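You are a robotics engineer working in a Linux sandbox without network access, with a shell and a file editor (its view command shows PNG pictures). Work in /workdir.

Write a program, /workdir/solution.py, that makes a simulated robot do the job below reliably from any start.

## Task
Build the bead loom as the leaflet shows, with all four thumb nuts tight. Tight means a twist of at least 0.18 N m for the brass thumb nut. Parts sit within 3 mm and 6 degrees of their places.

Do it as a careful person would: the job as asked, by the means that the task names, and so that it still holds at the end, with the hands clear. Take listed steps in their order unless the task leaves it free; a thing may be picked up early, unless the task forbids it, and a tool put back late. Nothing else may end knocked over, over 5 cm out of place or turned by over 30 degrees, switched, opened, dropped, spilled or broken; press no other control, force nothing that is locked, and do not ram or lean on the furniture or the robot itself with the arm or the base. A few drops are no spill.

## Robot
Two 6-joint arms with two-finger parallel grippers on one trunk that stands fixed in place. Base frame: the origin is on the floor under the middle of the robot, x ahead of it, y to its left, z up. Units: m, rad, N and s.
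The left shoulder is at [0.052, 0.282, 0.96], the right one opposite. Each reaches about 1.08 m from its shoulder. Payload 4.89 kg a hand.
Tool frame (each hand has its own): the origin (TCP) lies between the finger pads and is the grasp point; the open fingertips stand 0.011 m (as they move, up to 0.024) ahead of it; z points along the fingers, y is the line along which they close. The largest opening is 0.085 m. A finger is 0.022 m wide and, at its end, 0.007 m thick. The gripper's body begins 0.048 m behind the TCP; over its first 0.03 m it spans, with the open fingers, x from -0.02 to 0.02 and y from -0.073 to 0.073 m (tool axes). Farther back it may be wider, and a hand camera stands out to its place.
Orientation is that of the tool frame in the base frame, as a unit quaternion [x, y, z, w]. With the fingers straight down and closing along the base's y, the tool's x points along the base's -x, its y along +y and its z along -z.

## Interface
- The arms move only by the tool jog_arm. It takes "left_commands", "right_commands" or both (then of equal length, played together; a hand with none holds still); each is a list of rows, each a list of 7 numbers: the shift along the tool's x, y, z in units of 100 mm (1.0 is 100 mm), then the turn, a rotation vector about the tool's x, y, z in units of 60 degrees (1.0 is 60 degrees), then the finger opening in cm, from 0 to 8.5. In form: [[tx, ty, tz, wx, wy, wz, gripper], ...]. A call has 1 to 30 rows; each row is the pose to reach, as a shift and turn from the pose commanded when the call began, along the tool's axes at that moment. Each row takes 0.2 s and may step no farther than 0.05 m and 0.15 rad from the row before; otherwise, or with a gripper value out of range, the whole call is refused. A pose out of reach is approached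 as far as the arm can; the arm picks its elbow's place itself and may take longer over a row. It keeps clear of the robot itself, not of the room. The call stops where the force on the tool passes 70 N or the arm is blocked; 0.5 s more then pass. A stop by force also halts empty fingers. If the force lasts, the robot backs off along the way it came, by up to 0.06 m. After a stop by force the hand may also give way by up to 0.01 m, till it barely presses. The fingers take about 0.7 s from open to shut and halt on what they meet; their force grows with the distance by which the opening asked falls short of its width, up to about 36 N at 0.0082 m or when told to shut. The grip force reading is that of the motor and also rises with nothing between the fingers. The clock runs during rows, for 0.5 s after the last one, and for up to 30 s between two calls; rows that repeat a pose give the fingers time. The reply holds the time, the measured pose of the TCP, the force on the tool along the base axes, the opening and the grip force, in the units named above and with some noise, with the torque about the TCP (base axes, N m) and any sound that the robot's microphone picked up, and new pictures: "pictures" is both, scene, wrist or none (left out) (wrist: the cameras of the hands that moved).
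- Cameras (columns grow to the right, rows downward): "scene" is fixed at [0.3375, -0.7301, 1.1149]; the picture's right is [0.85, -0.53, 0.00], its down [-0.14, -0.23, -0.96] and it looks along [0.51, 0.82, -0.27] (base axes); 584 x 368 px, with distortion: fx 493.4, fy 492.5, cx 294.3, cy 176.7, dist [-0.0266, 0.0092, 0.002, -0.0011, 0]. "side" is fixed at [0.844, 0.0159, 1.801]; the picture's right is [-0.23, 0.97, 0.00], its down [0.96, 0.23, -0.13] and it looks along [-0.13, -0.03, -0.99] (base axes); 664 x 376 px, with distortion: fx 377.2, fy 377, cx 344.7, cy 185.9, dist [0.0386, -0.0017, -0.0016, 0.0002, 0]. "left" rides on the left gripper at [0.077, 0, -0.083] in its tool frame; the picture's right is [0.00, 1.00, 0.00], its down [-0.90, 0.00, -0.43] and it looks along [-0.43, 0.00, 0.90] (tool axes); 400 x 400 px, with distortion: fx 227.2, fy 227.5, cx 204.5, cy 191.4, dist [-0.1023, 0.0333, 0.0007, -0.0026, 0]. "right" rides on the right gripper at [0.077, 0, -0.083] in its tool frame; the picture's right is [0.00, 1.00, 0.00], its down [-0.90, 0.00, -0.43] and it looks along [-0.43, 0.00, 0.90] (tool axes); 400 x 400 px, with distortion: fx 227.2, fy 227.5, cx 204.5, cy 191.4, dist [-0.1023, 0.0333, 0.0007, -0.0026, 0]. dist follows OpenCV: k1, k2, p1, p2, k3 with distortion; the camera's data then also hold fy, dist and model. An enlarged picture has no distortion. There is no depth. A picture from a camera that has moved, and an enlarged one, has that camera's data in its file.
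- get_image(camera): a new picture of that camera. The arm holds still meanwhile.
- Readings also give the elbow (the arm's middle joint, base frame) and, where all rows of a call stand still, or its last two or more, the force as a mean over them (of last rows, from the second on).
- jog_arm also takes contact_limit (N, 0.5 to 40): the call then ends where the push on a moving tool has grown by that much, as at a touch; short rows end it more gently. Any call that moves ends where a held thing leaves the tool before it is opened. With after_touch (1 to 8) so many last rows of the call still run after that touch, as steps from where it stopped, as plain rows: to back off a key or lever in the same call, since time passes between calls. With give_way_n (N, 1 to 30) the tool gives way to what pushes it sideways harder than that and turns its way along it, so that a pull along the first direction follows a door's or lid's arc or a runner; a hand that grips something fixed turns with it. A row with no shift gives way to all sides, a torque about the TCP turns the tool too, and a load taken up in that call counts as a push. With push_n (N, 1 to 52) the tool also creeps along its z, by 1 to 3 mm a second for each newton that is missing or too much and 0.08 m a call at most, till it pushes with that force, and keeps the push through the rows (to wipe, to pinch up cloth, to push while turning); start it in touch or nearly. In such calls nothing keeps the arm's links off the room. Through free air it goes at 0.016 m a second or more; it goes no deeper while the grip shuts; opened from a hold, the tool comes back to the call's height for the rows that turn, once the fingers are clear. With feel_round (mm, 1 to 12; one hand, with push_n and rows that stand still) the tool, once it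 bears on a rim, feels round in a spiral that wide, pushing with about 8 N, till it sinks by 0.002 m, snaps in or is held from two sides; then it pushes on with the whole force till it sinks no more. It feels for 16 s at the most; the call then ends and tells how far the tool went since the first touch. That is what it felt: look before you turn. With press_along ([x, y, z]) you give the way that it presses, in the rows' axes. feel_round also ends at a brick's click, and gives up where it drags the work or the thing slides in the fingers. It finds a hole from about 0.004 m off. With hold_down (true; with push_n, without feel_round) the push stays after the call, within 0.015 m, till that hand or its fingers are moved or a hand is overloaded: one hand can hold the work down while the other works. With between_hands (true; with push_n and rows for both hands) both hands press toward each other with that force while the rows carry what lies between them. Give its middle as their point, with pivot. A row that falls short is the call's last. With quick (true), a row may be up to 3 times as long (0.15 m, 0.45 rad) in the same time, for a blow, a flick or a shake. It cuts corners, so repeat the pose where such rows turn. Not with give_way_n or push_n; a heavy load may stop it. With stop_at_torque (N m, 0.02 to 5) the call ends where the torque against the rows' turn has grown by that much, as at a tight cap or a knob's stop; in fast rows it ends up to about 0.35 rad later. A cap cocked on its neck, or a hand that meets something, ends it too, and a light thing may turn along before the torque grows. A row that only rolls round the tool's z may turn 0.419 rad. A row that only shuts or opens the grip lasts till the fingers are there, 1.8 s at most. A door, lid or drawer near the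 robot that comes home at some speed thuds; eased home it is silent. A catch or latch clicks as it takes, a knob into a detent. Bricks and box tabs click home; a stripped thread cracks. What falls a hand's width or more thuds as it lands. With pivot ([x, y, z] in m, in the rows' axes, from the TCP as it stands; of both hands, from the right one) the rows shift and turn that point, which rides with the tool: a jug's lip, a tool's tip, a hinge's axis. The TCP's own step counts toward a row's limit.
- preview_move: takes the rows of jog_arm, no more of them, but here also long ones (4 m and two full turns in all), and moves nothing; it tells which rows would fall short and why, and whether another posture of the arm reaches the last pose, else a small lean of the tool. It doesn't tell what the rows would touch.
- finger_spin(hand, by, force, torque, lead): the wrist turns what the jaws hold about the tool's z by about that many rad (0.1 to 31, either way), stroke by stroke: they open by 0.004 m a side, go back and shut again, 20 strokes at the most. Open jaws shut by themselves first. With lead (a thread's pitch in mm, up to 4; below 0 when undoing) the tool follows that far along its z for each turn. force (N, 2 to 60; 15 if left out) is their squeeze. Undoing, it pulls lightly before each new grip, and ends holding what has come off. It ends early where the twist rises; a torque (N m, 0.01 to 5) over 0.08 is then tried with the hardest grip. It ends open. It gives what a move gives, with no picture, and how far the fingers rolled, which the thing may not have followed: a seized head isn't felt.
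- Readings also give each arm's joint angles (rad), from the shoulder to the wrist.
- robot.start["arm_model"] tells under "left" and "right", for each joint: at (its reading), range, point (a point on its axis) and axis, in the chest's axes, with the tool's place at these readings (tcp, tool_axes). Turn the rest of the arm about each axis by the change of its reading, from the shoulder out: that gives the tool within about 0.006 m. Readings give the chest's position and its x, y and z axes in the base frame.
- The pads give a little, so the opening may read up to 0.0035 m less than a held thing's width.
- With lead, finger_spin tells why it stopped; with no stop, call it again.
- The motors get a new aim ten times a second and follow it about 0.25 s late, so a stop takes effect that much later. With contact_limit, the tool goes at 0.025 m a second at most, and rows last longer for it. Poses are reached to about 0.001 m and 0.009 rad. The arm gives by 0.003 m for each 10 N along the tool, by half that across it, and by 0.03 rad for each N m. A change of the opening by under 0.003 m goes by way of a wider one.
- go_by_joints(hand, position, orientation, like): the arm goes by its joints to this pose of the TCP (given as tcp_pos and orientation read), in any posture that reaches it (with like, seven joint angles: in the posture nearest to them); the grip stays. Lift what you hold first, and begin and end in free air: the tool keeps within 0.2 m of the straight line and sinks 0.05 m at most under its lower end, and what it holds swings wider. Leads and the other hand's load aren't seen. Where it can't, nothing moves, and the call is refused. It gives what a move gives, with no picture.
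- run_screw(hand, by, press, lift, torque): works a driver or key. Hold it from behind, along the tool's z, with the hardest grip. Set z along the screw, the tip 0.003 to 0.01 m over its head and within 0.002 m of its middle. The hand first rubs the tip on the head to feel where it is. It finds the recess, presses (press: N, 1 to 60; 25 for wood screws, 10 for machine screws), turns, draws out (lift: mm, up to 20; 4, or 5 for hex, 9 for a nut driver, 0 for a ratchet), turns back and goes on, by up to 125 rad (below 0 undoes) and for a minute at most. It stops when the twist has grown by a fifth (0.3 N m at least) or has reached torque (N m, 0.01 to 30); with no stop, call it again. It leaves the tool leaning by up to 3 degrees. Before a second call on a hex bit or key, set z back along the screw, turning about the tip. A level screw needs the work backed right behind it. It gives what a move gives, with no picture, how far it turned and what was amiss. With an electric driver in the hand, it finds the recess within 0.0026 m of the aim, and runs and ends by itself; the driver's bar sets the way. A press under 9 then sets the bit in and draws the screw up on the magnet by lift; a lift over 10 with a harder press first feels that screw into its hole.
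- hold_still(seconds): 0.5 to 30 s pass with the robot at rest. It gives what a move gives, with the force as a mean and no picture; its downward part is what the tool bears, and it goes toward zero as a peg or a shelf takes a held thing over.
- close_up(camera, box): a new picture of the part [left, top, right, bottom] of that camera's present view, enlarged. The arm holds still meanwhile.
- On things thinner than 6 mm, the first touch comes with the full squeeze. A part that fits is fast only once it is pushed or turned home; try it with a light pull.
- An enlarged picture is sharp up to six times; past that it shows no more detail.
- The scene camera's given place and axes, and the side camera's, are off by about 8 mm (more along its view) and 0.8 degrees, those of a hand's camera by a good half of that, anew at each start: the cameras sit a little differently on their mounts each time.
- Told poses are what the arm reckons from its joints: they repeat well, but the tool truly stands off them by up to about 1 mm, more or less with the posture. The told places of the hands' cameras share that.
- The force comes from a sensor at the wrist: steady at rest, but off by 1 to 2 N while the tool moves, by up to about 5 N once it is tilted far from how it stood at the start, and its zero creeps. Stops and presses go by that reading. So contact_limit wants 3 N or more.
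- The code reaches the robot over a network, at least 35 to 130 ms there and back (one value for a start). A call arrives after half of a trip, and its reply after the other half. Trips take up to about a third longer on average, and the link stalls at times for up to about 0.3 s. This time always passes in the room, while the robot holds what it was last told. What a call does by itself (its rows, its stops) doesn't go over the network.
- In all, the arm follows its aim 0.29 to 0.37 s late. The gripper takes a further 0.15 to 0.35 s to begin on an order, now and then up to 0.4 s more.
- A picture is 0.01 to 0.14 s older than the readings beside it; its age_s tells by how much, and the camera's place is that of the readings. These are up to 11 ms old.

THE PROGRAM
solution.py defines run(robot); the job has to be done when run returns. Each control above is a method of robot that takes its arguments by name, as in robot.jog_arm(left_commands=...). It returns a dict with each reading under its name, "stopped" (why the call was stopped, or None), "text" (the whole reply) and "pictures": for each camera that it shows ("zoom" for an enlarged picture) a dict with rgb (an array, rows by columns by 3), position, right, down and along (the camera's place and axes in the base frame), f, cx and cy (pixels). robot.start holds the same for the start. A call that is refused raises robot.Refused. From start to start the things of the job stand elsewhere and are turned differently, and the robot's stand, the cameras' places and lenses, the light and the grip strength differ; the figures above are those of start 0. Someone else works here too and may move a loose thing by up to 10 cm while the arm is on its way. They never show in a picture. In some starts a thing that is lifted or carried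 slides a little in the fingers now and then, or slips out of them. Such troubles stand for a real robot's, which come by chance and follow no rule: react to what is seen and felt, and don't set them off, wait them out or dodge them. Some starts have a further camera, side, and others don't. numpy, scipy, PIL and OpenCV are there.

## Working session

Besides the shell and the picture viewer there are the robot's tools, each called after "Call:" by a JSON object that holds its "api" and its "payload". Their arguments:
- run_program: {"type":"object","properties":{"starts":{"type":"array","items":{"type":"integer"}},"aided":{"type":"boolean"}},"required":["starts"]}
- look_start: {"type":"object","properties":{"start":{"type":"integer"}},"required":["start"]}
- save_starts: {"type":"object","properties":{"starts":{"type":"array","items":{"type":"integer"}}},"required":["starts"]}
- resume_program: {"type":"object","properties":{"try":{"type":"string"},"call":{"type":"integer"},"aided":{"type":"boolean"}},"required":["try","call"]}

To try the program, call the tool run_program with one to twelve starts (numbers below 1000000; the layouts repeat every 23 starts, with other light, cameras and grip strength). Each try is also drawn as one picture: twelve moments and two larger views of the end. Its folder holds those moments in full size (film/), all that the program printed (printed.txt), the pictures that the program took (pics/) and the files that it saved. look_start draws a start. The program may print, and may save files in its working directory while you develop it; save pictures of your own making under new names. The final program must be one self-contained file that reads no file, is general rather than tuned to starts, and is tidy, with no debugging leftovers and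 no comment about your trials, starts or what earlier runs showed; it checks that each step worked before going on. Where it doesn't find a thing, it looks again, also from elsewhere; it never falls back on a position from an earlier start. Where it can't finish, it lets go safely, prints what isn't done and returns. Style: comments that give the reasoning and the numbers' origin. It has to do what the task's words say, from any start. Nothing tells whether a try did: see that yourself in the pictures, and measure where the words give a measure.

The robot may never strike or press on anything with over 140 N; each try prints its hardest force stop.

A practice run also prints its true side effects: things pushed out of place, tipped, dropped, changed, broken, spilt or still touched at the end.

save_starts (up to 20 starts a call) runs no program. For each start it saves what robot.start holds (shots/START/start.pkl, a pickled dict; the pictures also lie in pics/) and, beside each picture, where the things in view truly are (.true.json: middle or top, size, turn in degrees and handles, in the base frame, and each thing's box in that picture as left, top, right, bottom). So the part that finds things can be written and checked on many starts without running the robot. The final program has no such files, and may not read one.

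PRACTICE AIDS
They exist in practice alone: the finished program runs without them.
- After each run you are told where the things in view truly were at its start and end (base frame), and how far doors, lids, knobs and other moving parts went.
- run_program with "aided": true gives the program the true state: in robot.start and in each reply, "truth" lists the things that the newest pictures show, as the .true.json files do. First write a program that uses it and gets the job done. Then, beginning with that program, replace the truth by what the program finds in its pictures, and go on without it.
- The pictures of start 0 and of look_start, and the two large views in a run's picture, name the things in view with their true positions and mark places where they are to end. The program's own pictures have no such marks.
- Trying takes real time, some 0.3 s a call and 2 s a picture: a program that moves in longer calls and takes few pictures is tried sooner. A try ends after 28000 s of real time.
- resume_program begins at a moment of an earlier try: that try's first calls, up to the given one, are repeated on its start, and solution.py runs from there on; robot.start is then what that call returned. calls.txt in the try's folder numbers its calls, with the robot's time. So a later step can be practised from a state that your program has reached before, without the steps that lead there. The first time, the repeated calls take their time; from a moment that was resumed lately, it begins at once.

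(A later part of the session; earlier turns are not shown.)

View /workdir/runs/044_start934/film.png

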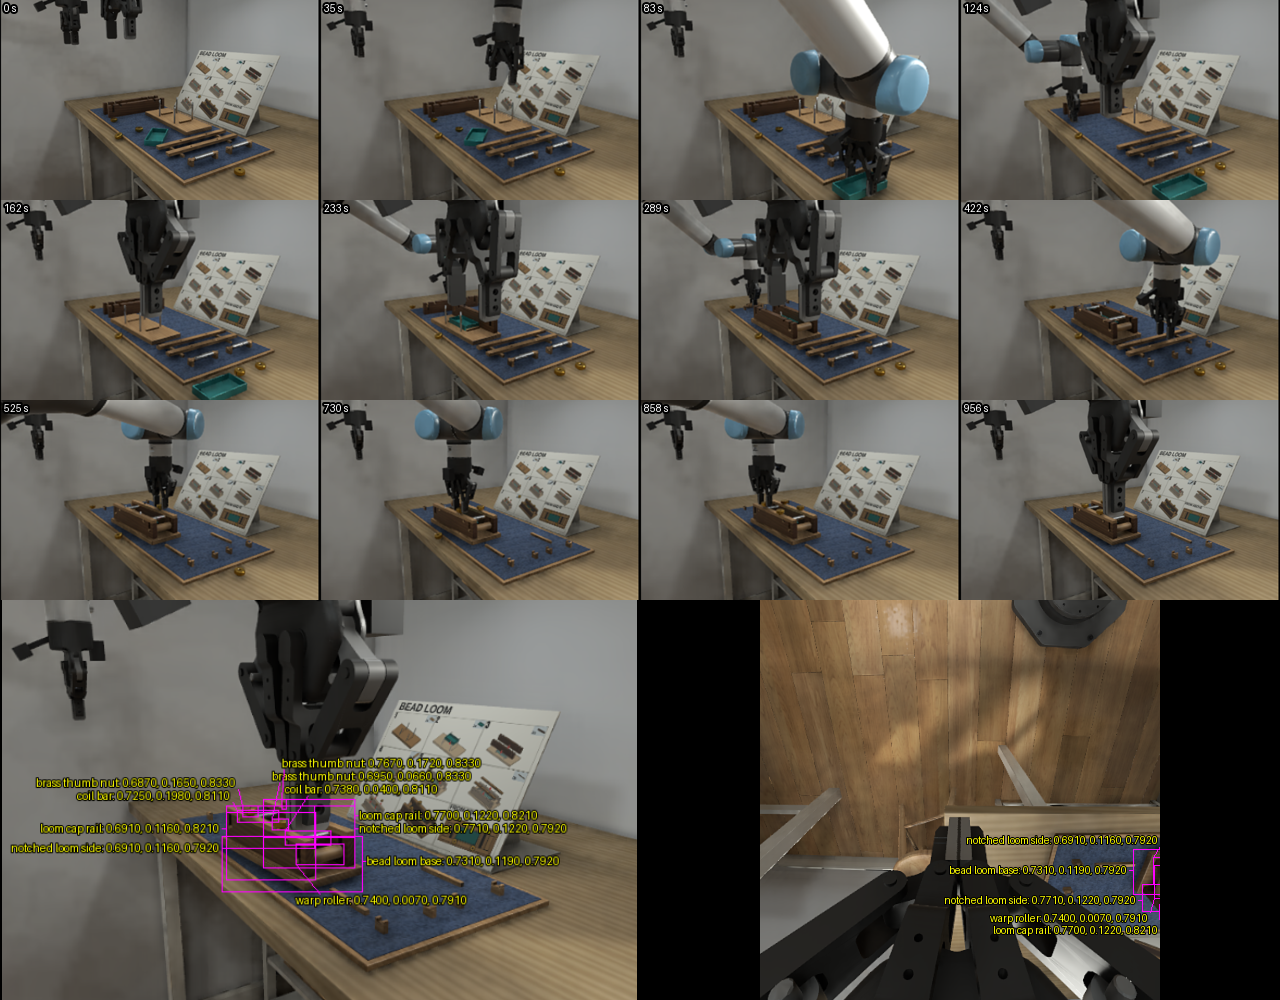

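```bash
cd /workdir; cmp solution.py dev/solution_044.py && echo same; wc -l solution.py; ls runs | tail -15
```

```text
same
2155 solution.py
042_start939
042_start942
043_start939
044_start920
044_start921
044_start923
044_start924
044_start926
044_start928
044_start931
044_start932
044_start934
044_start938
044_start939
044_start940
```

```bash
cd /workdir; ls runs/044_start934 runs/044_start934/film; cat runs/044_start934/printed.txt | head -80; grep -n "dish" solution.py
```

```text
runs/044_start934:
calls.txt
film
film.png
pics
printed.txt
solution.py

runs/044_start934/film:
00_0s.png
01_35s.png
02_83s.png
03_124s.png
04_162s.png
05_233s.png
06_289s.png
07_422s.png
08_525s.png
09_730s.png
10_858s.png
11_956s.png
Trouble: the right arm was stopped (stopped in row 8 (right hand): the held thing left the tool; the commanded pose is now the measured one).
The loom is built and all four nuts are tight.
1:"""Builds the bead loom as its leaflet shows: dish, sides, rollers, coil bars, cap rails and four thumb nuts.
262:def make_dish():
263:    shape = Shape("dish", "teal", 5)
332:BOARD, BASE, DISH, SIDE, RAIL, NUT = make_board(), make_base(), make_dish(), make_side(), make_rail(), make_nut()
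346:    """The places in the leaflet's order: dish, sides, rollers, coil bars, cap rails, nuts."""
367:    """The base with the parts in these places. The dish and the bars have play, so they lend it no edges."""
773:    if shape in (RAIL, DISH) and axes[2, 2] < 0:  # the dish is too flat to turn over in a short fall
```

```bash
cd /workdir; sed -n 1,140p solution.py
```

```text
"""Builds the bead loom as its leaflet shows: dish, sides, rollers, coil bars, cap rails and four thumb nuts.

The hand cameras survey the board, and each part is found by its colour and then fitted to the pictures' edges
with a model of its shape. A planner picks the arm and the grip that have reach and room. Every part is looked at
again just before it is gripped, lined up with the loom in one picture, lowered by feel and seen to be in place.
Whatever goes wrong raises Trouble; the hands are then freed, the board is surveyed anew and the work goes on.

The sections build on each other: poses, part models, pictures, finding things, arms, planning, the job.
"""
import copy
import itertools
from collections import Counter, namedtuple
from functools import cached_property, lru_cache, partial

import cv2
import numpy as np
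from scipy.ndimage import map_coordinates
from scipy.optimize import linprog
from scipy.spatial import cKDTree
from scipy.spatial.transform import Rotation

MM = 1e-3
X, Y, Z = np.eye(3)


# ---------------------------------------------------------------- rigid poses
def turn(vector):
    return Rotation.from_rotvec(vector).as_matrix()


def turn_vector(matrix):
    return Rotation.from_matrix(matrix[:3, :3]).as_rotvec()


def pose(position=(0, 0, 0), axes=np.eye(3)):
    result = np.eye(4)
    result[:3, :3], result[:3, 3] = axes, position
    return result


def shift(x=0.0, y=0.0, z=0.0):
    return pose((x, y, z))


def at_height(frame, z):
    return shift(z=z - frame[2, 3]) @ frame


def spin(axis, angle):
    return pose(axes=turn(np.asarray(axis) * angle))


def inverse(frame):
    return pose(-frame[:3, :3].T @ frame[:3, 3], frame[:3, :3].T)


def apply(frame, points):
    return np.asarray(points) @ frame[:3, :3].T + frame[:3, 3]


def unit(vector):
    return vector / np.maximum(np.linalg.norm(vector, axis=-1, keepdims=True), 1e-12)


def angle_between(a, b):
    return float(np.arccos(np.clip(unit(a) @ unit(b), -1, 1)))


def heading(vector):
    return float(np.arctan2(vector[1], vector[0]))


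def turn_between(a, b):
    """The shortest turn that takes direction a to direction b."""
    return turn(unit(np.cross(a, b)) * angle_between(a, b))


def gap(frame, other):
    """Distance and angle between two poses."""
    step = inverse(frame) @ other
    return np.linalg.norm(step[:3, 3]), np.linalg.norm(turn_vector(step))


def box_distance(points, boxes):
    """Distance of each point from the nearest of some (low, high) boxes; below 0 inside."""
    outside = np.maximum(boxes[:, 0] - points[:, None], points[:, None] - boxes[:, 1])
    distance = np.linalg.norm(np.maximum(outside, 0), axis=2) + np.minimum(outside.max(axis=2), 0)
    return distance.min(axis=1)


def first_hit(starts, ends, boxes):
    """The share of each line from start to end that is free before it meets one of the boxes."""
    way = ends - starts
    way = np.where(np.abs(way) < 1e-9, 1e-9, way)[:, None]
    a, b = (boxes[:, 0] - starts[:, None]) / way, (boxes[:, 1] - starts[:, None]) / way
    enter, leave = np.maximum(np.minimum(a, b).max(axis=2), 0), np.maximum(a, b).min(axis=2)
    return np.where(enter < leave, enter, 1).min(axis=1, initial=1)


# ---------------------------------------------------------------- part models
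class Shape:
    """A part as solid boxes (for sight and clearance) and as edges (for fitting to pictures).

    It is described in mm, x along its length and z up, and kept in m.
    """

    def __init__(self, name, material, spacing):
        self.name, self.material, self.spacing = name, material, spacing
        self.solids, self.cores, self.rows, self.rods = [], [], [], []

    def steps(self, length, least=2):
        count = max(least, int(round(length / self.spacing)))
        return (np.arange(count) + 0.5) / count

    def edge(self, a, b, normal, other_normal):
        a, b = np.array(a, float), np.array(b, float)
        for t in self.steps(np.linalg.norm(b - a)):
            self.rows.append([(a + t * (b - a)) * MM, unit(b - a), normal, other_normal])

    def circle(self, centre, axis, radius, hole=False):
        first = unit(np.cross(axis, Y))
        second = np.cross(axis, first)
        for angle in 2 * np.pi * self.steps(2 * np.pi * radius, least=12):
            out = np.cos(angle) * first + np.sin(angle) * second
            self.rows.append([(centre + radius * out) * MM, np.cross(axis, out), axis, axis if hole else out])

    def solid(self, low, high):
        self.solids.append(np.array([low, high]) * MM)
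        self.cores.append((np.array([low, high]) + [[0.8], [-0.8]]) * MM)

    def outline(self, low, high, bottom=True):
        for first, second in ((1, 2), (0, 2), (0, 1)):
            for i, j in itertools.product((0, 1), repeat=2):
                if second == 2 and j == 0 and not bottom:
                    continue
                a, b = np.array(low, float), np.array(high, float)
                a[first] = b[first] = (low, high)[i][first]
                a[second] = b[second] = (low, high)[j][second]
                self.edge(a, b, (2 * i - 1) * np.eye(3)[first], (2 * j - 1) * np.eye(3)[second])
```

```bash
cd /workdir; sed -n 235,385p solution.py
```

```text
    return shape.finish()


def make_slab(name, low, high, material=None):
    shape = Shape(name, material, 6)
    shape.solid(low, high)
    return shape.finish()


@lru_cache(maxsize=None)
def make_margin(shape):
    """The room that the fingers need beside the middle of a part."""
    half = (min(shape.high[0] / MM + 8, 40), shape.high[1] / MM + 24, shape.high[2] / MM + 16)
    return make_slab("margin", np.negative(half), half)


def make_base():
    shape = Shape("base", "wood", 6)
    shape.block((-139.2, -56.4, 3), (139.2, 56.4, PLATE - 1.2))  # to the middle of its rounded edges
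    for sign in (-1, 1):
        shape.block((60 * sign - 3.4, -25.6, PLATE), (60 * sign + 3.4, 25.6, PLATE + 6), bottom=False)
    for x, y in STUDS:
        shape.rod((x, y, (PLATE + STUD_TOP - 1.5) / 2), Z, 2.9, STUD_TOP - 1.5 - PLATE)
        shape.circle(np.array([x, y, STUD_TOP]), Z, 1.8, hole=True)
    return shape.finish()


def make_dish():
    shape = Shape("dish", "teal", 5)
    shape.outline((-55, -28, -9), (55, 28, 9))
    shape.solid((-55, -28, -9), (55, 28, -6))
    for sign in (-1, 1):
        shape.solid((-55, 26.75 * sign - 1.25, -9), (55, 26.75 * sign + 1.25, 9))
        shape.solid((53.75 * sign - 1.25, -28, -9), (53.75 * sign + 1.25, 28, 9))
        shape.edge((-52.5, 25.5 * sign, 9), (52.5, 25.5 * sign, 9), Z, Z)
        shape.edge((52.5 * sign, -25.5, 9), (52.5 * sign, 25.5, 9), Z, Z)
    return shape.finish()


def make_side():
    shape = Shape("side", "dark", 5)
    top = SIDE_HEIGHT / 2
    half = [(0, top)]
    for middle, depth in (COIL_NOTCH, ROLLER_NOTCH):
        half += [(middle - 6.2, top), (middle - 5, top - 1.2), (middle - 5, top - depth),
                 (middle + 5, top - depth), (middle + 5, top - 1.2), (middle + 6.2, top)]
    half += [(130, top), (130, -top)]
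    profile = np.array([(-x, z) for x, z in half[:0:-1]] + half[1:], float)
    corners = np.insert(profile, 1, 0, axis=1)
    ways = unit(np.roll(corners, -1, axis=0) - corners)
    normals = np.cross(ways, Y)
    for i, corner in enumerate(corners):
        following = corners[(i + 1) % len(corners)]
        if np.linalg.norm(following - corner) > 4:
            for sign in (-1, 1):
                shape.edge(corner + 8 * sign * Y, following + 8 * sign * Y, normals[i], sign * Y)
        if ways[i] @ normals[i - 1] < 0:
            shape.edge(corner - 8 * Y, corner + 8 * Y, normals[i - 1], normals[i])
    for sign in (-1, 1):
        for a, b, depth in ((0, 75, 0), (75, 85, COIL_NOTCH[1]), (85, 107, 0), (107, 117, ROLLER_NOTCH[1]),
                            (117, 130, 0)):
            shape.solid((min(a * sign, b * sign), -8, -top), (max(a * sign, b * sign), 8, top - depth))
        for face in (-1, 1):
            shape.circle(np.array([50 * sign, 0, face * top]), face * Z, 3.5, hole=True)
    return shape.finish()


def make_rail():
    shape = Shape("rail", "wood", 5)
    shape.block((-130, -8, -RAIL_HEIGHT / 2), (130, 8, RAIL_HEIGHT / 2))
    for sign, face in itertools.product((-1, 1), repeat=2):
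        shape.circle(np.array([50 * sign, 0, face * RAIL_HEIGHT / 2]), face * Z, 3.5, hole=True)
    return shape.finish()


def make_bar(name, material, radius):
    shape = Shape(name, material, 3)
    shape.rod((0, 0, 0), X, radius, 59.4)
    for sign in (-1, 1):
        shape.rod((39.5 * sign, 0, 0), X, PIN_RADIUS, 19.6)
        shape.circle(29.7 * sign * X, sign * X, radius)
        shape.circle(48.8 * sign * X, sign * X, PIN_RADIUS)  # where the chamfer begins
    return shape.finish()


def make_nut():
    shape = Shape("nut", "brass", 3)
    shape.rod((0, 0, 2), Z, 12.8, 10)  # the knurled wheel
    shape.rod((0, 0, -5), Z, 7.3, 4)  # the boss under it
    shape.circle(6.6 * Z, Z, 12.5)
    shape.circle(-2.6 * Z, -Z, 12.5)
    shape.circle(-7 * Z, -Z, 7.3)
    shape.circle(7 * Z, Z, 3.4, hole=True)
    shape.circle(-7 * Z, -Z, 3.9, hole=True)
    return shape.finish()


BOARD, BASE, DISH, SIDE, RAIL, NUT = make_board(), make_base(), make_dish(), make_side(), make_rail(), make_nut()
ROLLER, COIL = make_bar("roller", "wood", 10.8), make_bar("coil bar", "steel", 6.1)
BORDER, RACKS = make_border(), make_racks()
TABLE = make_slab("table", (-210, -575, -60), (500, 575, -10), "table")
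WALL = shift(y=625 * MM)  # on the board: the table stands in a corner, 50 mm from the wall at its left end
LOOM_ROOM = make_slab("loom's room", (-133, -51, PLATE + 1), (133, 51, 110))
LEAFLET = make_slab("leaflet", (0, -300, 0), (60, 300, 400))


# Where a part belongs on the base, and how far above that it can first touch the loom on its way in.
Place = namedtuple("Place", "shape frame entry")


def make_places():
    """The places in the leaflet's order: dish, sides, rollers, coil bars, cap rails, nuts."""
    def place(shape, x, y, z, entry):
        yaw = np.pi / 2 if shape in (ROLLER, COIL) else 0
        return Place(shape, shift(x * MM, y * MM, z * MM) @ spin(Z, yaw), entry * MM)

    top = PLATE + SIDE_HEIGHT
    places = [place(DISH, 0, 0, PLATE + 9, 7)]
    places += [place(SIDE, 0, y, PLATE + SIDE_HEIGHT / 2, STUD_TOP - PLATE) for y in (-40, 40)]
    for shape, (x, depth) in ((ROLLER, ROLLER_NOTCH), (COIL, COIL_NOTCH)):
        entry = depth - PIN_RADIUS + shape.high[2] / MM
        places += [place(shape, x * sign, 0, top - depth + PIN_RADIUS, entry) for sign in (-1, 1)]
    places += [place(RAIL, 0, y, top + RAIL_HEIGHT / 2, STUD_TOP - top) for y in (-40, 40)]
    top += RAIL_HEIGHT
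    return places + [place(NUT, x, y, top + NUT_HEIGHT / 2, STUD_TOP - top) for x, y in STUDS]


PLACES = make_places()


@lru_cache(maxsize=None)
def make_loom(filled):
    """The base with the parts in these places. The dish and the bars have play, so they lend it no edges."""
    loom = Shape("loom", "wood", 6)
    loom.add(BASE, np.eye(4))
    for shape, frame, _ in (PLACES[index] for index in filled):
        loom.add(shape, frame, edges=shape not in (DISH, ROLLER, COIL))
    return loom.finish()


def fingertip(opening):
    """How far the fingertips stand ahead of the TCP: they swing on 57 mm links, 11 to 24 mm."""
    return 11 * MM + 53 * MM * (np.sqrt(1 - (opening / (114.3 * MM) - 0.087) ** 2) - 0.755)


def make_pads(opening):
    """The light grey flanks of the two finger pads, which the hand camera always has before it."""
    shape = Shape("pads", "black", 2)
    gap, tip = opening / 2 / MM, fingertip(opening) / MM
    for sign in (-1, 1):
        inner, outer = sign * (gap + 1.4), sign * (gap + 6.6)
```

```bash
cd /workdir; sed -n 1480,1900p solution.py
```

```text
        for _, transfer in by_cost(self.takes(part, part.frame, awkward_grips(part.shape)))[:10]:
            spots = self.free_spots(part, near, reserved, roll_of(transfer.grip))
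            if (drop := self.plan_drop(transfer, spots)) is not None:
                return transfer._replace(drop=drop)
        return None

    def plan_turning(self, part):
        """A transfer that rolls a part which has fallen the wrong way up toward upright."""
        if part.shape is NUT:
            # From its back on to its rim, the hand leaning 0.92 rad one way and then 0.65 rad the other. The
            # fingertips reach 4.4 mm past its axis: enough to hold the low wheel, yet clear of the ground at the end.
            choices = face_grips(NUT, spin(X, np.pi), *GRASPS[NUT][:2], offsets=(-4.4,), depths=(5,), leans=(0.92,))
        else:
            # It is let go on one edge, tilted by 0.8 rad, which is well past the 0.5 rad at which a rail tips over.
            choices = awkward_grips(part.shape, depth=5)
        for _, transfer in by_cost(self.takes(part, part.frame, choices))[:10]:
            if part.shape is NUT:
                spots = (shift(z=MM) @ spot for spot in self.free_spots(part, part.position, roll=np.pi / 2)
                         if any(self.takes(part, spot, grips(NUT))))
            else:
                roll = abs(roll_of(transfer.grip)) - 0.8
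                spots = (shift(z=4 * MM) @ spot for spot in self.free_spots(part, part.position, roll=roll))
            if (drop := self.plan_drop(transfer, spots)) is not None:
                return transfer._replace(drop=drop)
        return None

    def plan_nudge(self, part):
        """A transfer that slides a part, under the shut fingertips, to where there is room to grip it."""
        shape, others = part.shape, self.things(without=part)
        top = at_height(pose(part.position, tidy_axes(ROLLER, part.frame[:3, :3])), part.top(part.position[None])[0])
        touches = []
        for lean, yaw in itertools.product(HAND_LEANS, np.arange(4) * np.pi / 2):
            spot = inverse(part.frame) @ top @ shift(z=(3 + 11 * abs(lean)) * MM) @ spin(Z, yaw)
            touches += make_grips([(0, spot)], 0, (0,), lean)
        ways = [X, -X] + [Y, -Y] * (shape is not SIDE or tilt(part.frame) > 1)  # a standing side would tip over
        squeeze = min(part.room(others), 0) - 1.5 * MM
        for length, way in itertools.product((15, 30, 50, 80), ways):
            steps = [pose(unit(top[:3, :3] @ way * [1, 1, 0]) * step * MM) for step in range(5, length + 1, 5)]
            path = [Thing(shape, step @ part.frame) for step in steps]
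            if (self.bench.on_table(path[-1].position) and all(moved.room(others) > squeeze for moved in path)
                    and any(self.takes(part, path[-1].frame, awkward_grips(shape)))):
                for _, transfer in by_cost(self.takes(part, part.frame, touches)):
                    drop = steps[-1] @ transfer.pick
                    if transfer.arm.spare(drop) > 2 * MM and Thing(make_hand(0), drop).room(others) > 2 * MM:
                        return transfer._replace(drop=drop)
        return None

    def plan_drop(self, held, goals):
        """The tool pose that sets down a held part at the first of the goals that its arm and grip allow."""
        for goal in goals:
            drop = self.best_tool(held.arm, held.part, goal, held.grip, held.grip.width + RELEASE)[1]
            if drop is not None:
                return drop
        return None

    def plan_hand_over(self, part):
        """For a side that lies flat: the giver's transfer to a pose in the air, and the taker's from there.

        No single hand can stand it up: the one that spans its height has a finger under it when it is upright.
        So it is rolled by 45 degrees, and the two hands meet on it, each leaning toward its own shoulder.
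        """
        best, upright = NO_PLAN, grips(SIDE)[0]
        meetings = [(apply(self.bench.frame, (-0.1, y, 0.14)), aside, flip) for y in np.arange(-0.3, 0.31, 0.1)
                    for aside in (0, 0.35, -0.35) for flip in likenesses(SIDE)]
        choices = [grip for flip in likenesses(SIDE)
                   for grip in face_grips(SIDE, spin(X, -np.pi / 2) @ flip, *LYING_SIDE, leans=(0,))]
        for (giver, taker), first in itertools.product((self.arms, self.arms[::-1]), self.ranked(choices)):
            cost, pick = self.best_tool(giver, part, part.frame, first, first.opening)
            for point, aside, flip in meetings if first.cost + cost < best[0] else ():
                # The taker grips 20 mm to the other side of the middle, which leaves 25 mm between the hands.
                second = upright._replace(frame=shift(-0.02 * np.sign(first.frame[0, 3])) @ flip @ upright.frame)
                toward = turn(aside * Z) @ unit(np.cross(Z, point)) * np.sign(taker.shoulder[1])
                top, face = unit(Z + toward), unit(Z - toward)
                meeting = pose(point, np.column_stack([np.cross(face, top), face, top]))
                give, take = meeting @ first.frame, meeting @ second.frame
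                blind = take[:3, 0] @ (give - take)[:3, 3] > 0  # the giver's hand is before the taker's camera
                total = (first.cost + cost + abs(point[1]) + 0.5 * abs(aside) + 0.3 * blind
                         + 0.2 * (abs(giver.posture(give)[1]) + abs(taker.posture(take)[1])))
                if total < best[0] and min(giver.spare(give), taker.spare(take)) > 0.01:
                    giving, taking = Transfer(giver, part, first, pick, give), Transfer(taker, part, second, take, None)
                    best = (total, (giving, taking))
        return best[1]

    def sweep(self, goal):
        """The room that the base takes on its way to a goal."""
        start, yaw = self.base.frame, turn_vector(goal @ inverse(self.base.frame))[2]
        return [Thing(BASE, pose((1 - t) * start[:3, 3] + t * goal[:3, 3], turn(t * yaw * Z) @ start[:3, :3]))
                for t in (1, 0.5, 0.1)]

    def blockers(self, goal):
        sweep = self.sweep(goal)
        return [part for part in self.loose if part.room(sweep) < 10 * MM]

    def best_stand(self):
        """Where the base should stand, so that for each part one arm reaches both it and the far studs from above.

        The studs take a side with the TCP 143 mm over the felt; the racks leave room from y = -22 to 34 mm.
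        """
        def shortfall(arm, point):
            return max(0, 0.6 - arm.posture(pose(point) @ DOWN)[0] / 0.01)

        def strain(frame):
            rows = [apply(frame, (0, y * MM, 0.143)) for y in (-40, 40)]
            at_loom = np.array([max(shortfall(arm, row) for row in rows) for arm in self.arms])
            return 0.5 * (at_parts + at_loom).min(axis=1).sum()

        at_parts = np.array([[shortfall(arm, part.position + 0.12 * Z) for arm in self.arms] for part in self.loose])
        along = np.sign(self.base.frame[:3, 0] @ self.bench.frame[:3, 1]) * np.pi / 2
        best = (strain(self.base.frame), None)
        for x, y in itertools.product(np.arange(-0.105, 0.07, 0.01), np.arange(-0.022, 0.035, 0.014)):
            goal = self.bench.frame @ shift(x, y) @ spin(Z, along)
            cost = 1 + strain(goal) + 3 * gap(self.base.frame, goal)[0] + 5 * abs(y)
            if cost < best[0]:
                best = min(best, (cost + 0.4 * len(self.blockers(goal)), goal), key=lambda option: option[0])
        return best[1]


# ---------------------------------------------------------------- the job
# For each half of the board: the point looked at, the camera's distance, its yaw and its slant.
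VIEWPOINTS = [((-0.02, 0.36), 0.33, 0.0, 0.35), ((0.0, 0.24), 0.3, 0.8, 0.25), ((-0.02, 0.19), 0.33, 0.0, 0.35),
              ((-0.02, 0.02), 0.33, 0.0, 0.35), ((0.0, 0.1), 0.3, -1.0, 0.3)]
TABLE_HEIGHTS = np.arange(0.69, 0.82, 0.015)
ZOOM = {NUT: 0.04, ROLLER: 0.07, COIL: 0.07, DISH: 0.085}  # radius of the enlarged picture of a part
SEATED = 2.3 * MM  # half of the 5 mm by which a rail stands high when it hangs on the studs' shoulders
PITCH, NUT_WIDTH = 1 * MM, GRASPS[NUT][0] * MM
STROKE = 5.7  # rad: the last joint's travel from +2.85 to -2.85
TIGHT, AMPLE = 0.19, 0.3  # N m: what is asked for plus the sensor's noise, and what is aimed at
PATIENCE = 24  # steps without a further part fitted, before the job is given up; turning a nut over takes 6


class Job:
    def __init__(self, robot):
        readings = dict(robot.start)
        self.robot, self.arms = robot, [Arm(robot, readings, name) for name in ("left", "right")]
        self.site, self.surveys, self.tight = None, 0, set()
        self.held = {}  # for each arm that holds a part, its transfer

    # ------------------------------------------------------------ looking
    def find_bench(self):
        """Find the board roughly in the first pictures, then survey it and fit it with the cameras' mounts."""
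        hands = [arm.hand for arm in self.arms]
        views = [View(picture, None, hands) for picture in self.robot.start["pictures"].values()]
        board = find_board(views, TABLE_HEIGHTS)
        for bearing, arm in itertools.product((0.0, 0.6, 1.2), self.arms):
            yaw = bearing * np.sign(arm.shoulder[1])
            tool = arm.viewpoint(at_height(spin(Z, yaw) @ shift(0.75), 0.75)[:3, 3], 0.55, yaw, 0.5)
            if board is None and tool is not None:
                self.make_way(arm)
                arm.move(tool)
                views.append(arm.look())
                board = find_board(views, TABLE_HEIGHTS)
        if board is None:
            raise Trouble("the board was not found")
        self.mind_wall(board.frame)
        views = self.survey(board.frame)
        board = find_board(views, TABLE_HEIGHTS) or board
        frames = []
        for arm in self.arms:
            if own := [view for view in views if view.camera is arm.camera]:
                fit(board, own, FREE * [3, 3, 3, 0, 0, 0.5], (20, 16, 10, 5, 3), pads=arm.pads)
                arm.camera.learn_felt(own)
                frames.append(board.frame)
        if board.support < 0.4:
            raise Trouble("the board's edges were not found")
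        self.site = Site(Bench(pose(np.mean(frames, axis=0)[:3, 3], board.frame[:3, :3])), self.arms)
        self.mind_wall(self.site.bench.frame)
        return views

    def mind_wall(self, board):
        for arm in self.arms:
            arm.wall = board @ WALL

    def survey(self, board):
        """Pictures of the whole board. Each survey looks from other angles, in case of glare or a hidden part."""
        twist = (0, 0.35, -0.35)[self.surveys % 3]
        self.surveys += 1
        views = []
        for side in (1, -1):
            arm = max(self.arms, key=lambda arm: arm.posture(board @ shift(0, 0.3 * side, 0.15) @ DOWN)[0])
            self.make_way(arm)
            for (x, y), distance, yaw, slant in VIEWPOINTS:
                tool = arm.viewpoint(apply(board, (x, y * side, 0)), distance,
                                     heading(board[:, 0]) + side * (yaw + twist), slant + abs(twist) / 3)
                if tool is not None:
                    arm.move(self.raised(arm), tool)
                    views.append(arm.look())
        return views

    def take_stock(self):
        """Find the base and every part that is not yet in the loom, looking again while some are missing."""
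        views = self.survey(self.site.bench.frame) if self.site else self.find_bench()
        site = self.site
        for attempt in range(3):
            if attempt:
                views += self.survey(site.bench.frame)
            if self.find_base(views) and self.find_parts(views):
                return
        if site.base is None:
            raise Trouble("the base was not found")

    def find_parts(self, views):
        """Find the loose parts, first as they usually lie and then in any pose. True if none is missing."""
        site = self.site
        for index in self.open_places(self.next_shape):  # a part that slips out over its place can drop into it
            if self.sits_in(index, views) > 0.45:
                site.fill(index)
        counts = {shape: len(self.open_places(shape)) for shape in (SIDE, DISH, RAIL, ROLLER, COIL, NUT)}
        counts, site.loose = {shape: count for shape, count in counts.items() if count}, []
        for shape, count in counts.items():
            site.loose += site.bench.search(shape, count, views, [site.loom, *site.loose])
        for shape, count in counts.items():
            found = [part for part in site.loose if part.shape is shape]
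            weakest = min(found + [Thing(shape, None)] * (count - len(found)), key=lambda part: part.support)
            if weakest.support < (0.6 if shape is self.next_shape else 0.35):  # the one in hand is the one that falls
                others = [part for part in site.loose if part is not weakest]
                part = site.bench.rummage(shape, views, [*site.pieces, *others])
                if part and part.support > weakest.support + 0.1:
                    site.loose = [*others, part]
        return len(site.loose) == sum(counts.values())

    def find_base(self, views):
        """Try the loom, as far as it is built, where it last stood and wherever the pictures suggest."""
        site, trials = self.site, []
        starts = [guess.frame for _, guess in site.bench.guesses(BASE, 3, views, [])]
        if site.base is not None:  # it looks the same when turned half round, but its places are numbered
            last = site.base.frame
            starts = [last, *(frame @ spin(Z, np.pi * (frame[:3, 0] @ last[:3, 0] < 0)) for frame in starts)]
        for frame, reach in itertools.product(starts, (6, 18)):
            trials.append(Thing(make_loom(site.filled), frame))
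            fit(trials[-1], views, 2 * LEVEL, (reach, 4))
            fit(trials[-1], views, LEVEL / 2, (5, 1.5, 1, 0.6))
        best = max(trials, key=lambda trial: trial.support)
        if best.support > 0.45:
            site.base = Thing(BASE, best.frame, best.support)
        return best.support > 0.45

    def refit_loom(self, views, others=()):
        """Follow the loom, which is light and shifts by a mm or two as it is worked on. Returns the support."""
        loom = self.site.loom
        fit(loom, views, LEVEL / 2, (5, 1.5, 1, 0.6), [*others, *self.site.loose])
        if loom.support > 0.4:
            self.site.base.frame = loom.frame
        return loom.support

    @property
    def next_shape(self):
        return next((place.shape for index, place in enumerate(PLACES) if index not in self.site.filled), NUT)

    def open_places(self, shape):
        return [index for index, place in enumerate(PLACES) if place.shape is shape and index not in self.site.filled]

    def sits_in(self, index, views):
        """How well, from 0 to 1, the pictures show a part in this place; a nut may stand anywhere on its stud."""
        site, shape = self.site, PLACES[index].shape
        part, others = Thing(shape, site.slot(index)), [site.loom]
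        freedom = np.array([2, 2, 4 if shape is NUT else 1.5, 0, 0, 20]) * MM
        fit(part, views, freedom, (3, 1.5, 1, 0.6), others)
        return part.support * np.sqrt(stands_out(part, views, others))

    # ------------------------------------------------------------ moving
    def raised(self, arm, tool=None):
        """A tool pose, or the present one, raised to travel height with whatever the arm holds."""
        tool, held = arm.aim if tool is None else tool, self.held.get(arm)
        if self.site is None:
            return tool
        return self.site.raised(tool, *((held.part.shape, held.grip) if held else ()))

    def travel(self, arm, goal, opening=None):
        self.make_way(arm)
        arm.move(self.raised(arm), self.raised(arm, goal), goal, opening=opening)

    def send_home(self, arm):
        if gap(arm.aim, arm.home)[0] > 0.01:
            arm.move(self.raised(arm), arm.home)

    def make_way(self, arm):
        self.send_home(self.arms[arm is self.arms[0]])

    def check_hold(self, arm):
        held = self.held[arm]
        if abs(arm.width - held.grip.width) > 2.5 * MM:
            raise Trouble(f"the {held.part.shape.name} is not between the fingers")

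    def take(self, transfer, pick):
        """Feel the last way to a part and grip it."""
        arm, part, grip = transfer[:3]
        self.site.tried.append(grip)
        if not arm.reaches(pick, 4 * MM):
            raise Trouble(f"the fingers touched something on their way to the {part.shape.name}")
        if abs(arm.grip(0) - grip.width) > 2.5 * MM:
            arm.grip(grip.opening)
            raise Trouble(f"the fingers did not close squarely on the {part.shape.name}")
        x, _, z = (inverse(pick) @ arm.tool)[:3, 3]  # the pads centre the part only along the closing axis
        self.held[arm] = transfer._replace(grip=grip._replace(frame=grip.frame @ shift(x, 0, z)))

    def sight(self, arm, part):
        """Look at a part from where the hand stands above it. Returns the pose that it is seen at."""
        site, shape = self.site, part.shape
        view = arm.look(part.position, ZOOM[shape]) if shape in ZOOM else arm.look()
        others = [thing for thing in site.things(part) if thing not in site.bench.fixed]
        seen = site.bench.refine(part, [view], others)
        if seen.support < 0.55 and shape is not BASE:
            fallen = site.bench.refine(part, [view], others, fallen=True)
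            seen = fallen if fallen.support > seen.support + 0.2 else seen
        if shape is NUT and seen.support > 0.35 and wrong_way_round(seen, view):
            seen = site.bench.refine(Thing(NUT, seen.frame @ shift(z=4 * MM) @ spin(X, np.pi)), [view], others)
        if seen.support < 0.35:
            raise Trouble(f"the {shape.name} is not where it was expected")
        return seen.frame

    def approach(self, transfer):
        """Look at a part from just above and come as near as is safe at speed.

        Returns the motion that corrects the plan, or None if the part lies too differently for that.
        """
        arm, part, grip, pick, _ = transfer
        depth = (part.summit - apply(pick, fingertip(grip.opening) * Z)[2]) / -pick[2, 2]
        near = max(depth + 5 * MM, self.site.standoff(pick, grip.opening))
        self.travel(arm, pick @ shift(z=-max(depth + 20 * MM, near)), grip.opening)
        expected, part.frame = part.frame, self.sight(arm, part)
        change = motion(part.shape, expected, part.frame)
        distance, angle = gap(expected, change @ expected)
        leaning = all(abs(np.sin(tilt(frame))) > 0.1 for frame in (expected, part.frame))
        if part.shape is NUT and leaning and angle < 0.4:
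            change, angle = pose(part.position - expected[:3, 3]), 0  # its lean is hard to see, and matters little
        if distance > 6 * MM or angle > 0.1 or abs(tilt(expected) - tilt(part.frame)) > 0.4:
            return None
        arm.move(change @ pick @ shift(z=-near))
        return change

    def fetch(self, transfer):
        """Take a part and lift it clear. False if it lies otherwise than planned for."""
        if (change := self.approach(transfer)) is None:
            return False
        self.take(transfer, change @ transfer.pick)
        transfer.arm.move(shift(z=12 * MM) @ transfer.arm.aim, step=0.008)  # slowly, off its pegs or out of its cradle
        self.check_hold(transfer.arm)
        return True

    def nudge(self, transfer):
        """Slide a part out of a tight corner under the shut fingertips, which press on it with about 7 N."""
        arm, _, grip, pick, drop = transfer
        if (change := self.approach(transfer)) is not None:
            self.site.tried.append(grip)
            arm.feel(shift(z=-8 * MM) @ change @ pick, 1.5 * MM)
            pressed = shift(z=-2 * MM) @ arm.aim
            arm.move(pressed, drop @ inverse(pick) @ pressed, step=0.004)
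            self.let_go(arm)
            self.take_stock()

    def see_held(self, arm, view, others=()):
        """Where a held part is: as it was gripped, unless the picture shows that it slid or swung between the pads."""
        held, trials = self.held[arm], []
        firm = (2, 0.7, 0.3, 0, 2, 8), (3, 1.5, 1, 0.6)  # freedom in mm and mrad along the tool's axes, and reaches
        loose = (8, 0.7, 8, 0, 150, 8), (10, 4, 2, 1, 0.6)
        for freedom, reaches in (firm, loose):
            part = Thing(held.part.shape, arm.tool @ inverse(held.grip.frame))
            fit(part, [view], np.kron(np.eye(2), arm.tool[:3, :3]) * freedom * MM, reaches, others)
            trials.append(part)
        part = trials[bool(trials[1].support > trials[0].support + 0.12)]
        if part.support < 0.4:
            raise Trouble(f"the {part.shape.name} has shifted in the fingers")
        return part

    def let_go(self, arm):
        """Open a little, draw the fingers back along themselves and rise to travel height."""
        self.held.pop(arm, None)
        if arm.opening < arm.width - 2 * MM:
            arm.grip(min(arm.width + RELEASE, OPEN))
        clear = arm.aim @ shift(z=-0.025)
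        arm.move(clear, self.raised(arm, clear))

    def set_down(self, arm, drop):
        """Put what an arm holds on a level spot."""
        _, part, grip, _, _ = self.held[arm]
        if part.shape is BASE:  # it hangs by one stud, so it is kept low all the way
            arm.move(at_height(drop, arm.aim[2, 3]), step=0.02)
        else:
            self.travel(arm, self.raised(arm, drop))
        if arm.reaches(shift(z=6 * MM) @ drop, 5 * MM, slack=MM):
            arm.feel(shift(z=-4 * MM) @ drop, 2 * MM)
        self.let_go(arm)
        frame = drop @ inverse(grip.frame)
        part.frame = pose(frame[:3, 3], tidy_axes(part.shape, frame[:3, :3]))
        part.frame = self.sight(arm, part)

    def relocate(self, transfer):
        if self.fetch(transfer):
            self.set_down(transfer.arm, transfer.drop)
            self.site.tried.clear()

    def stand_up(self, giving, taking, index):
        """Pass a side that lies flat from one hand to the other, then fit it or set it down upright."""
        if not self.fetch(giving):
            return
        giver, taker, site = giving.arm, taking.arm, self.site
        self.travel(giver, giving.drop)
        taker.move(taking.pick @ shift(z=-0.12), taking.pick @ shift(z=-0.045), opening=taking.grip.opening)
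        side = self.see_held(giver, taker.look(others=[giver.hand]))
        pick = side.frame @ taking.grip.frame
        taker.move(pick @ shift(z=-0.03))
        self.take(taking, pick)
        del self.held[giver]
        giver.grip(giving.grip.opening)
        giver.move(giver.aim @ shift(z=-0.06))
        self.send_home(giver)
        self.check_hold(taker)
        drop = site.plan_drop(taking, [site.slot(index)])
        if drop is None:
            self.put_aside(taker)
        else:
            self.insert(taking._replace(drop=drop), index)

    def put_aside(self, arm):
        """Set down a held part on a free spot nearby, or else where it was taken from."""
        held = self.held[arm]
        arm.move(*([] if held.part.shape is BASE else [self.raised(arm)]), step=0.015)
        drop = self.site.plan_drop(held, self.site.free_spots(held.part, arm.aim[:3, 3], roll=roll_of(held.grip)))
        self.set_down(arm, held.pick if drop is None else drop)

    # ------------------------------------------------------------ fitting
```

View /workdir/runs/044_start934/film/11_956s.png

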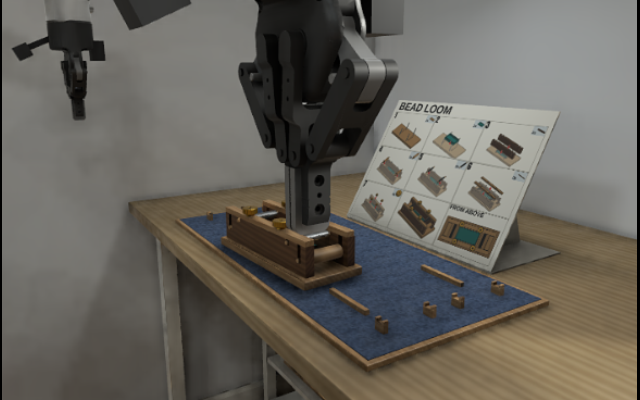

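```bash
cd /workdir; sed -n 1900,2155p solution.py
```

```text
    # ------------------------------------------------------------ fitting
    def align(self, arm, on_base):
        """The tool pose that brings the held part to this pose on the base.

        The part and the loom are measured in one picture, so that the camera's and the arm's errors cancel.
        """
        site = self.site
        self.check_hold(arm)
        view = close = arm.look()
        if self.held[arm].part.shape is NUT:
            close = arm.look(apply(arm.tool, 0.02 * Z), ZOOM[NUT])
        part = self.see_held(arm, close)
        if self.refit_loom([view], [part]) < 0.4:
            raise Trouble("the loom is not where it was expected")
        return motion(part.shape, part.frame, site.base.frame @ on_base) @ arm.tool

    def wiggle(self, arm, radius):
        """Circle with a light push, rocking a little, so that holes find their studs and pins their notches."""
        swings = [(min(1, k / 6, (18 - k) / 2), 0.9 * k) for k in range(1, 19)]
        poses = [shift(size * radius * np.cos(phase), size * radius * np.sin(phase)) @ arm.aim
                 @ spin(arm.aim[2, :3], 8 * size * radius * np.sin(phase / 2.5)) for size, phase in swings]
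        arm.play(poses, push_n=4, press_along=[float(-value) for value in arm.aim[2, :3]])

    def seat(self, arm, drop, entry):
        """Lower the held part into its place, slowly wherever it may meet something. True once it is seated."""
        def height():
            return arm.tool[2, 3] - drop[2, 3]

        stages = [(-4 * MM, 1.5 * MM)]
        if entry > 25 * MM:  # the studs' tips and their shoulders 11 mm below come first, then a free stretch
            stages = [(entry - 19 * MM, 2 * MM), (5 * MM, 5 * MM), *stages]
        arm.move(shift(z=entry + 4 * MM) @ drop)
        for radius in (0, 1.5 * MM, 2.8 * MM):
            if radius:
                self.wiggle(arm, radius)
            for level, step in stages:
                if height() > max(level + MM, SEATED) and arm.feel(shift(z=level) @ drop, step) > 0.8 * MM:
                    break
            self.check_hold(arm)
            if height() < SEATED:
                return True
        return False

    def insert(self, transfer, index):
        """Bring the held part over its place, line it up, seat it, let go and see that it is there."""
        arm, part, grip, _, drop = transfer
        site, place = self.site, PLACES[index]
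        on_base = inverse(site.base.frame) @ drop @ inverse(grip.frame)
        for _ in range(3):
            self.travel(arm, self.raised(arm, drop))
            drop = self.align(arm, on_base)
            if self.seat(arm, drop, place.entry):
                break
            arm.move(self.raised(arm), step=0.015)
        else:
            raise Trouble(f"the {part.shape.name} does not go into its place")
        self.let_go(arm)
        site.loose.remove(part)
        views = [arm.look()]
        self.refit_loom(views, [Thing(part.shape, site.slot(index))])
        if self.sits_in(index, views) < 0.25:
            raise Trouble(f"the {part.shape.name} is not seen in its place")
        site.fill(index)

    # ------------------------------------------------------------ nuts
    def start_nut(self, transfer, index):
        """Set the held nut on its stud's tip and screw it on."""
        arm, part, _, _, drop = transfer
        site, entry = self.site, PLACES[index].entry
        # Seen from 28 mm over the stud, the nut does not hide the stud's tip from the camera.
        self.travel(arm, shift(z=entry + 28 * MM) @ arm.rolled(drop, STROKE / 2))
        drop = self.align(arm, PLACES[index].frame)
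        if angle_between(drop[:3, 2], -Z) > 0.06:
            raise Trouble("the nut has tilted in the fingers")
        arm.move(shift(z=entry + 4 * MM) @ drop)
        arm.reaches(shift(z=entry - 5 * MM) @ drop, 1 * MM, slack=7.5 * MM)
        self.check_hold(arm)
        height = arm.tool[2, 3] - drop[2, 3]
        if not entry - 3.5 * MM < height < entry + 2.5 * MM:  # upside down, it slides on without catching the thread
            raise Trouble("the nut does not sit on its stud's tip")
        del self.held[arm]
        site.loose.remove(part)
        site.fill(index)
        self.screw(arm, index, height)

    def resume_nut(self, index):
        """Take hold of a nut that is on its stud but not yet tight, and screw it on."""
        arm = max(self.arms, key=lambda arm: arm.posture(self.nut_tool(arm, index, 0))[0])
        self.travel(arm, self.nut_tool(arm, index, 0.035))
        height = self.nut_height(arm, index)
        arm.grip(grips(NUT)[0].opening)
        if not arm.reaches(self.nut_tool(arm, index, height), 3 * MM):
            raise Trouble("the fingers touched something on their way to the nut")
        self.screw(arm, index, height)

    def nut_tool(self, arm, index, height):
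        """The tool pose on a nut this high above its seat, with the whole stroke of the last joint before it."""
        return arm.rolled(pose(self.site.slot(index)[:3, 3] + height * Z) @ grips(NUT)[0].frame, STROKE / 2)

    def nut_height(self, arm, index):
        """How high above its seat a nut stands, as the shut fingertips feel it. The bare stud is 7 mm lower."""
        site = self.site
        self.refit_loom([arm.look()])
        touch = at_height(self.nut_tool(arm, index, 0), site.slot(index)[2, 3] + NUT.high[2] + fingertip(0))
        arm.grip(0)
        arm.move(shift(z=11 * MM) @ touch)
        arm.reaches(shift(z=-5 * MM) @ touch, 1.5 * MM, slack=8 * MM)
        height = arm.tool[2, 3] - touch[2, 3]
        arm.move(shift(z=8 * MM) @ arm.aim)
        if height < -3.5 * MM:
            site.unfill(index)
            raise Trouble("there is no nut on the stud")
        return height

    def stroke(self, arm, index, angle, step, sink, opening, **options):
        """Grip the nut and turn it clockwise about its stud, sinking with it. True if a twist ended the stroke."""
        axis = pose(self.site.slot(index)[:3, 3])
        poses = [shift(z=-sink * t) @ axis @ spin(Z, -angle * t) @ inverse(axis) @ arm.aim
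                 for t in np.linspace(0, 1, int(angle / step) + 2)]
        stopped = arm.play(poses, opening, **options)
        if abs(arm.width - NUT_WIDTH) > 2.5 * MM:
            self.site.unfill(index)
            raise Trouble("the nut came off its stud")
        if stopped and "torque" not in stopped:
            raise Trouble(f"the {arm.name} arm was stopped ({stopped})")
        return bool(stopped)

    def tighten(self, arm, index):
        """Turn a nut on in small steps with the full grip, and read the twist after each. True if it is tight.

        A stop by torque would not do, as the hand then comes back a little and the nut with it. A weak grip slips
        over the knurl before the twist is ample, and gives its best once in 7 steps, from one rib to the next.
        """
        zero, twists = arm.read("torque")[2], [0]
        while twists[-1] < AMPLE and len(twists) < 22:
            self.stroke(arm, index, 0.08, TURN_STEP, 0, 0)  # on a seated nut, a step adds up to 0.1 N m
            twists.append(arm.read("torque")[2] - zero)
        return twists[-1] >= AMPLE or max(twists[:-7]) > TIGHT

    def screw(self, arm, index, height):
        """Run a nut down stroke by stroke, from this height above its seat, and tighten it."""
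        lead, down = PITCH * STROKE / (2 * np.pi), height < 1.5 * MM
        for count in range(15):  # 7 mm of thread take 8 strokes
            if down:
                if self.tighten(arm, index):
                    break
                down = False
            else:
                # The first stroke also presses the nut onto the thread, and is no pure roll, so its rows are short.
                # With half the full grip, the pads slip before the delay of the stop can overtighten the nut.
                step, sink = (ROLL_STEP, lead) if count else (TURN_STEP, lead + MM)
                sink = np.clip(height, 0, sink)
                down = self.stroke(arm, index, STROKE, step, sink, NUT_WIDTH - 4.5 * MM, stop_at_torque=0.12)
                height -= sink
            start, back = self.nut_tool(arm, index, height), STROKE / 2 - arm.posture(arm.aim)[1]
            rolls = [start @ spin(Z, angle) for angle in np.linspace(back, 0, int(abs(back) / ROLL_STEP) + 2)]
            arm.play([arm.aim, *rolls], NUT_WIDTH + 9 * MM)
        else:
            raise Trouble("the nut does not get tight")
        self.let_go(arm)
        if self.nut_height(arm, index) > 3 * MM:
            raise Trouble("the nut is not down on the rail")
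        self.tight.add(index)

    # ------------------------------------------------------------ the steps
    def step(self):
        """Do the next thing that the leaflet calls for, or what has to be done to make it possible."""
        site = self.site
        for index in site.filled:
            if PLACES[index].shape is NUT and index not in self.tight:
                return self.resume_nut(index)
        if not site.filled and site.loose and (stand := site.best_stand()) is not None:
            return self.move_base(stand)
        return self.fit_part(self.next_shape)

    def fit_part(self, shape):
        """Fit a part of this shape, or else bring one, or what crowds it, into a better position."""
        site = self.site
        # The place that is hardest to reach goes first, while there is a choice of parts.
        index = min(self.open_places(shape),
                    key=lambda index: max(arm.posture(pose(site.slot(index)[:3, 3]) @ DOWN)[0] for arm in self.arms))
        strays = [part for part in site.loose if part.room([Thing(LOOM_ROOM, site.base.frame)]) < 0]
        parts = [part for part in strays or site.loose if part.shape is shape]  # what lies on the loom goes first
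        best = NO_PLAN
        for part in parts:
            best = min(best, site.plan_fitting(part, index, best[0]), key=lambda plan: plan[0])
        if transfer := best[1]:
            if self.fetch(transfer):
                (self.start_nut if shape is NUT else self.insert)(transfer, index)
            return None
        for part in parts:
            overturned = tilt(part.frame) > {SIDE: 2.4, NUT: 2}.get(shape, 1)
            if shape is SIDE and tilt(part.frame) > 1 and (transfers := site.plan_hand_over(part)):
                return self.stand_up(*transfers, index)
            if transfer := site.plan_turning(part) if overturned else site.plan_parking(part, index):
                return self.relocate(transfer)
        return self.clear_away(strays or parts, f"no {shape.name} was found that can be taken")

    def clear_away(self, parts, complaint, reserved=()):
        """Move one of these parts to a free spot by whatever grip there is room for, or else its neighbour,
        or else slide one of them."""
        site = self.site
        margins = [Thing(make_margin(part.shape), part.frame) for part in parts]
        neighbours = [part for part in site.loose if part not in parts and part.room(margins) < 5 * MM]
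        for part in parts + neighbours:
            transfer = site.plan_parking(part, reserved=reserved) if part in neighbours or reserved else None
            if transfer := transfer or site.plan_rescue(part, reserved):
                return self.relocate(transfer)
        for part in parts + neighbours:
            if transfer := site.plan_nudge(part):
                return self.nudge(transfer)
        raise Trouble(complaint)

    def move_base(self, stand):
        """Clear the way for the base, one part at a time, then bring it within reach."""
        site = self.site
        blockers = site.blockers(stand)
        if not blockers and (transfer := site.plan(site.base, stand)[1]):
            return self.relocate(transfer)
        return self.clear_away(blockers, "the base cannot be brought within reach", site.sweep(stand))

    def free_hands(self):
        """Get both hands clear of the work, the empty one first, setting down safely what they hold."""
        self.held = {arm: held for arm, held in self.held.items() if arm.grip(0) > 3 * MM}
        for arm in sorted(self.arms, key=lambda arm: arm in self.held):
            if arm in self.held:
                self.put_aside(arm)
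            elif gap(arm.aim, arm.home)[0] > 0.01:
                self.attempt(partial(self.let_go, arm))  # a hand that cannot draw back goes straight up instead
            self.send_home(arm)

    def attempt(self, *actions):
        """Run some actions in turn. False if one of them ran into trouble."""
        try:
            for action in actions:
                action()
        except Trouble as trouble:
            print(f"Trouble: {trouble}.")
            return False
        return True

    def left_to_do(self):
        filled = self.site.filled if self.site else ()
        return [f"{place.shape.name} not {'tight' if index in filled else 'fitted'}"
                for index, place in enumerate(PLACES) if index not in (self.tight if place.shape is NUT else filled)]


def run(robot):
    job, steps, in_order = Job(robot), Counter(), False
    while (undone := job.left_to_do()) and steps[len(undone)] < PATIENCE:
        steps[len(undone)] += 1
        in_order = job.attempt(job.step) if in_order else job.attempt(job.free_hands, job.take_stock, job.step)
    for _ in range(3):
        if job.attempt(job.free_hands):
            break
    print("Not done: " + ", ".join(undone) + "." if undone else "The loom is built and all four nuts are tight.")
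```

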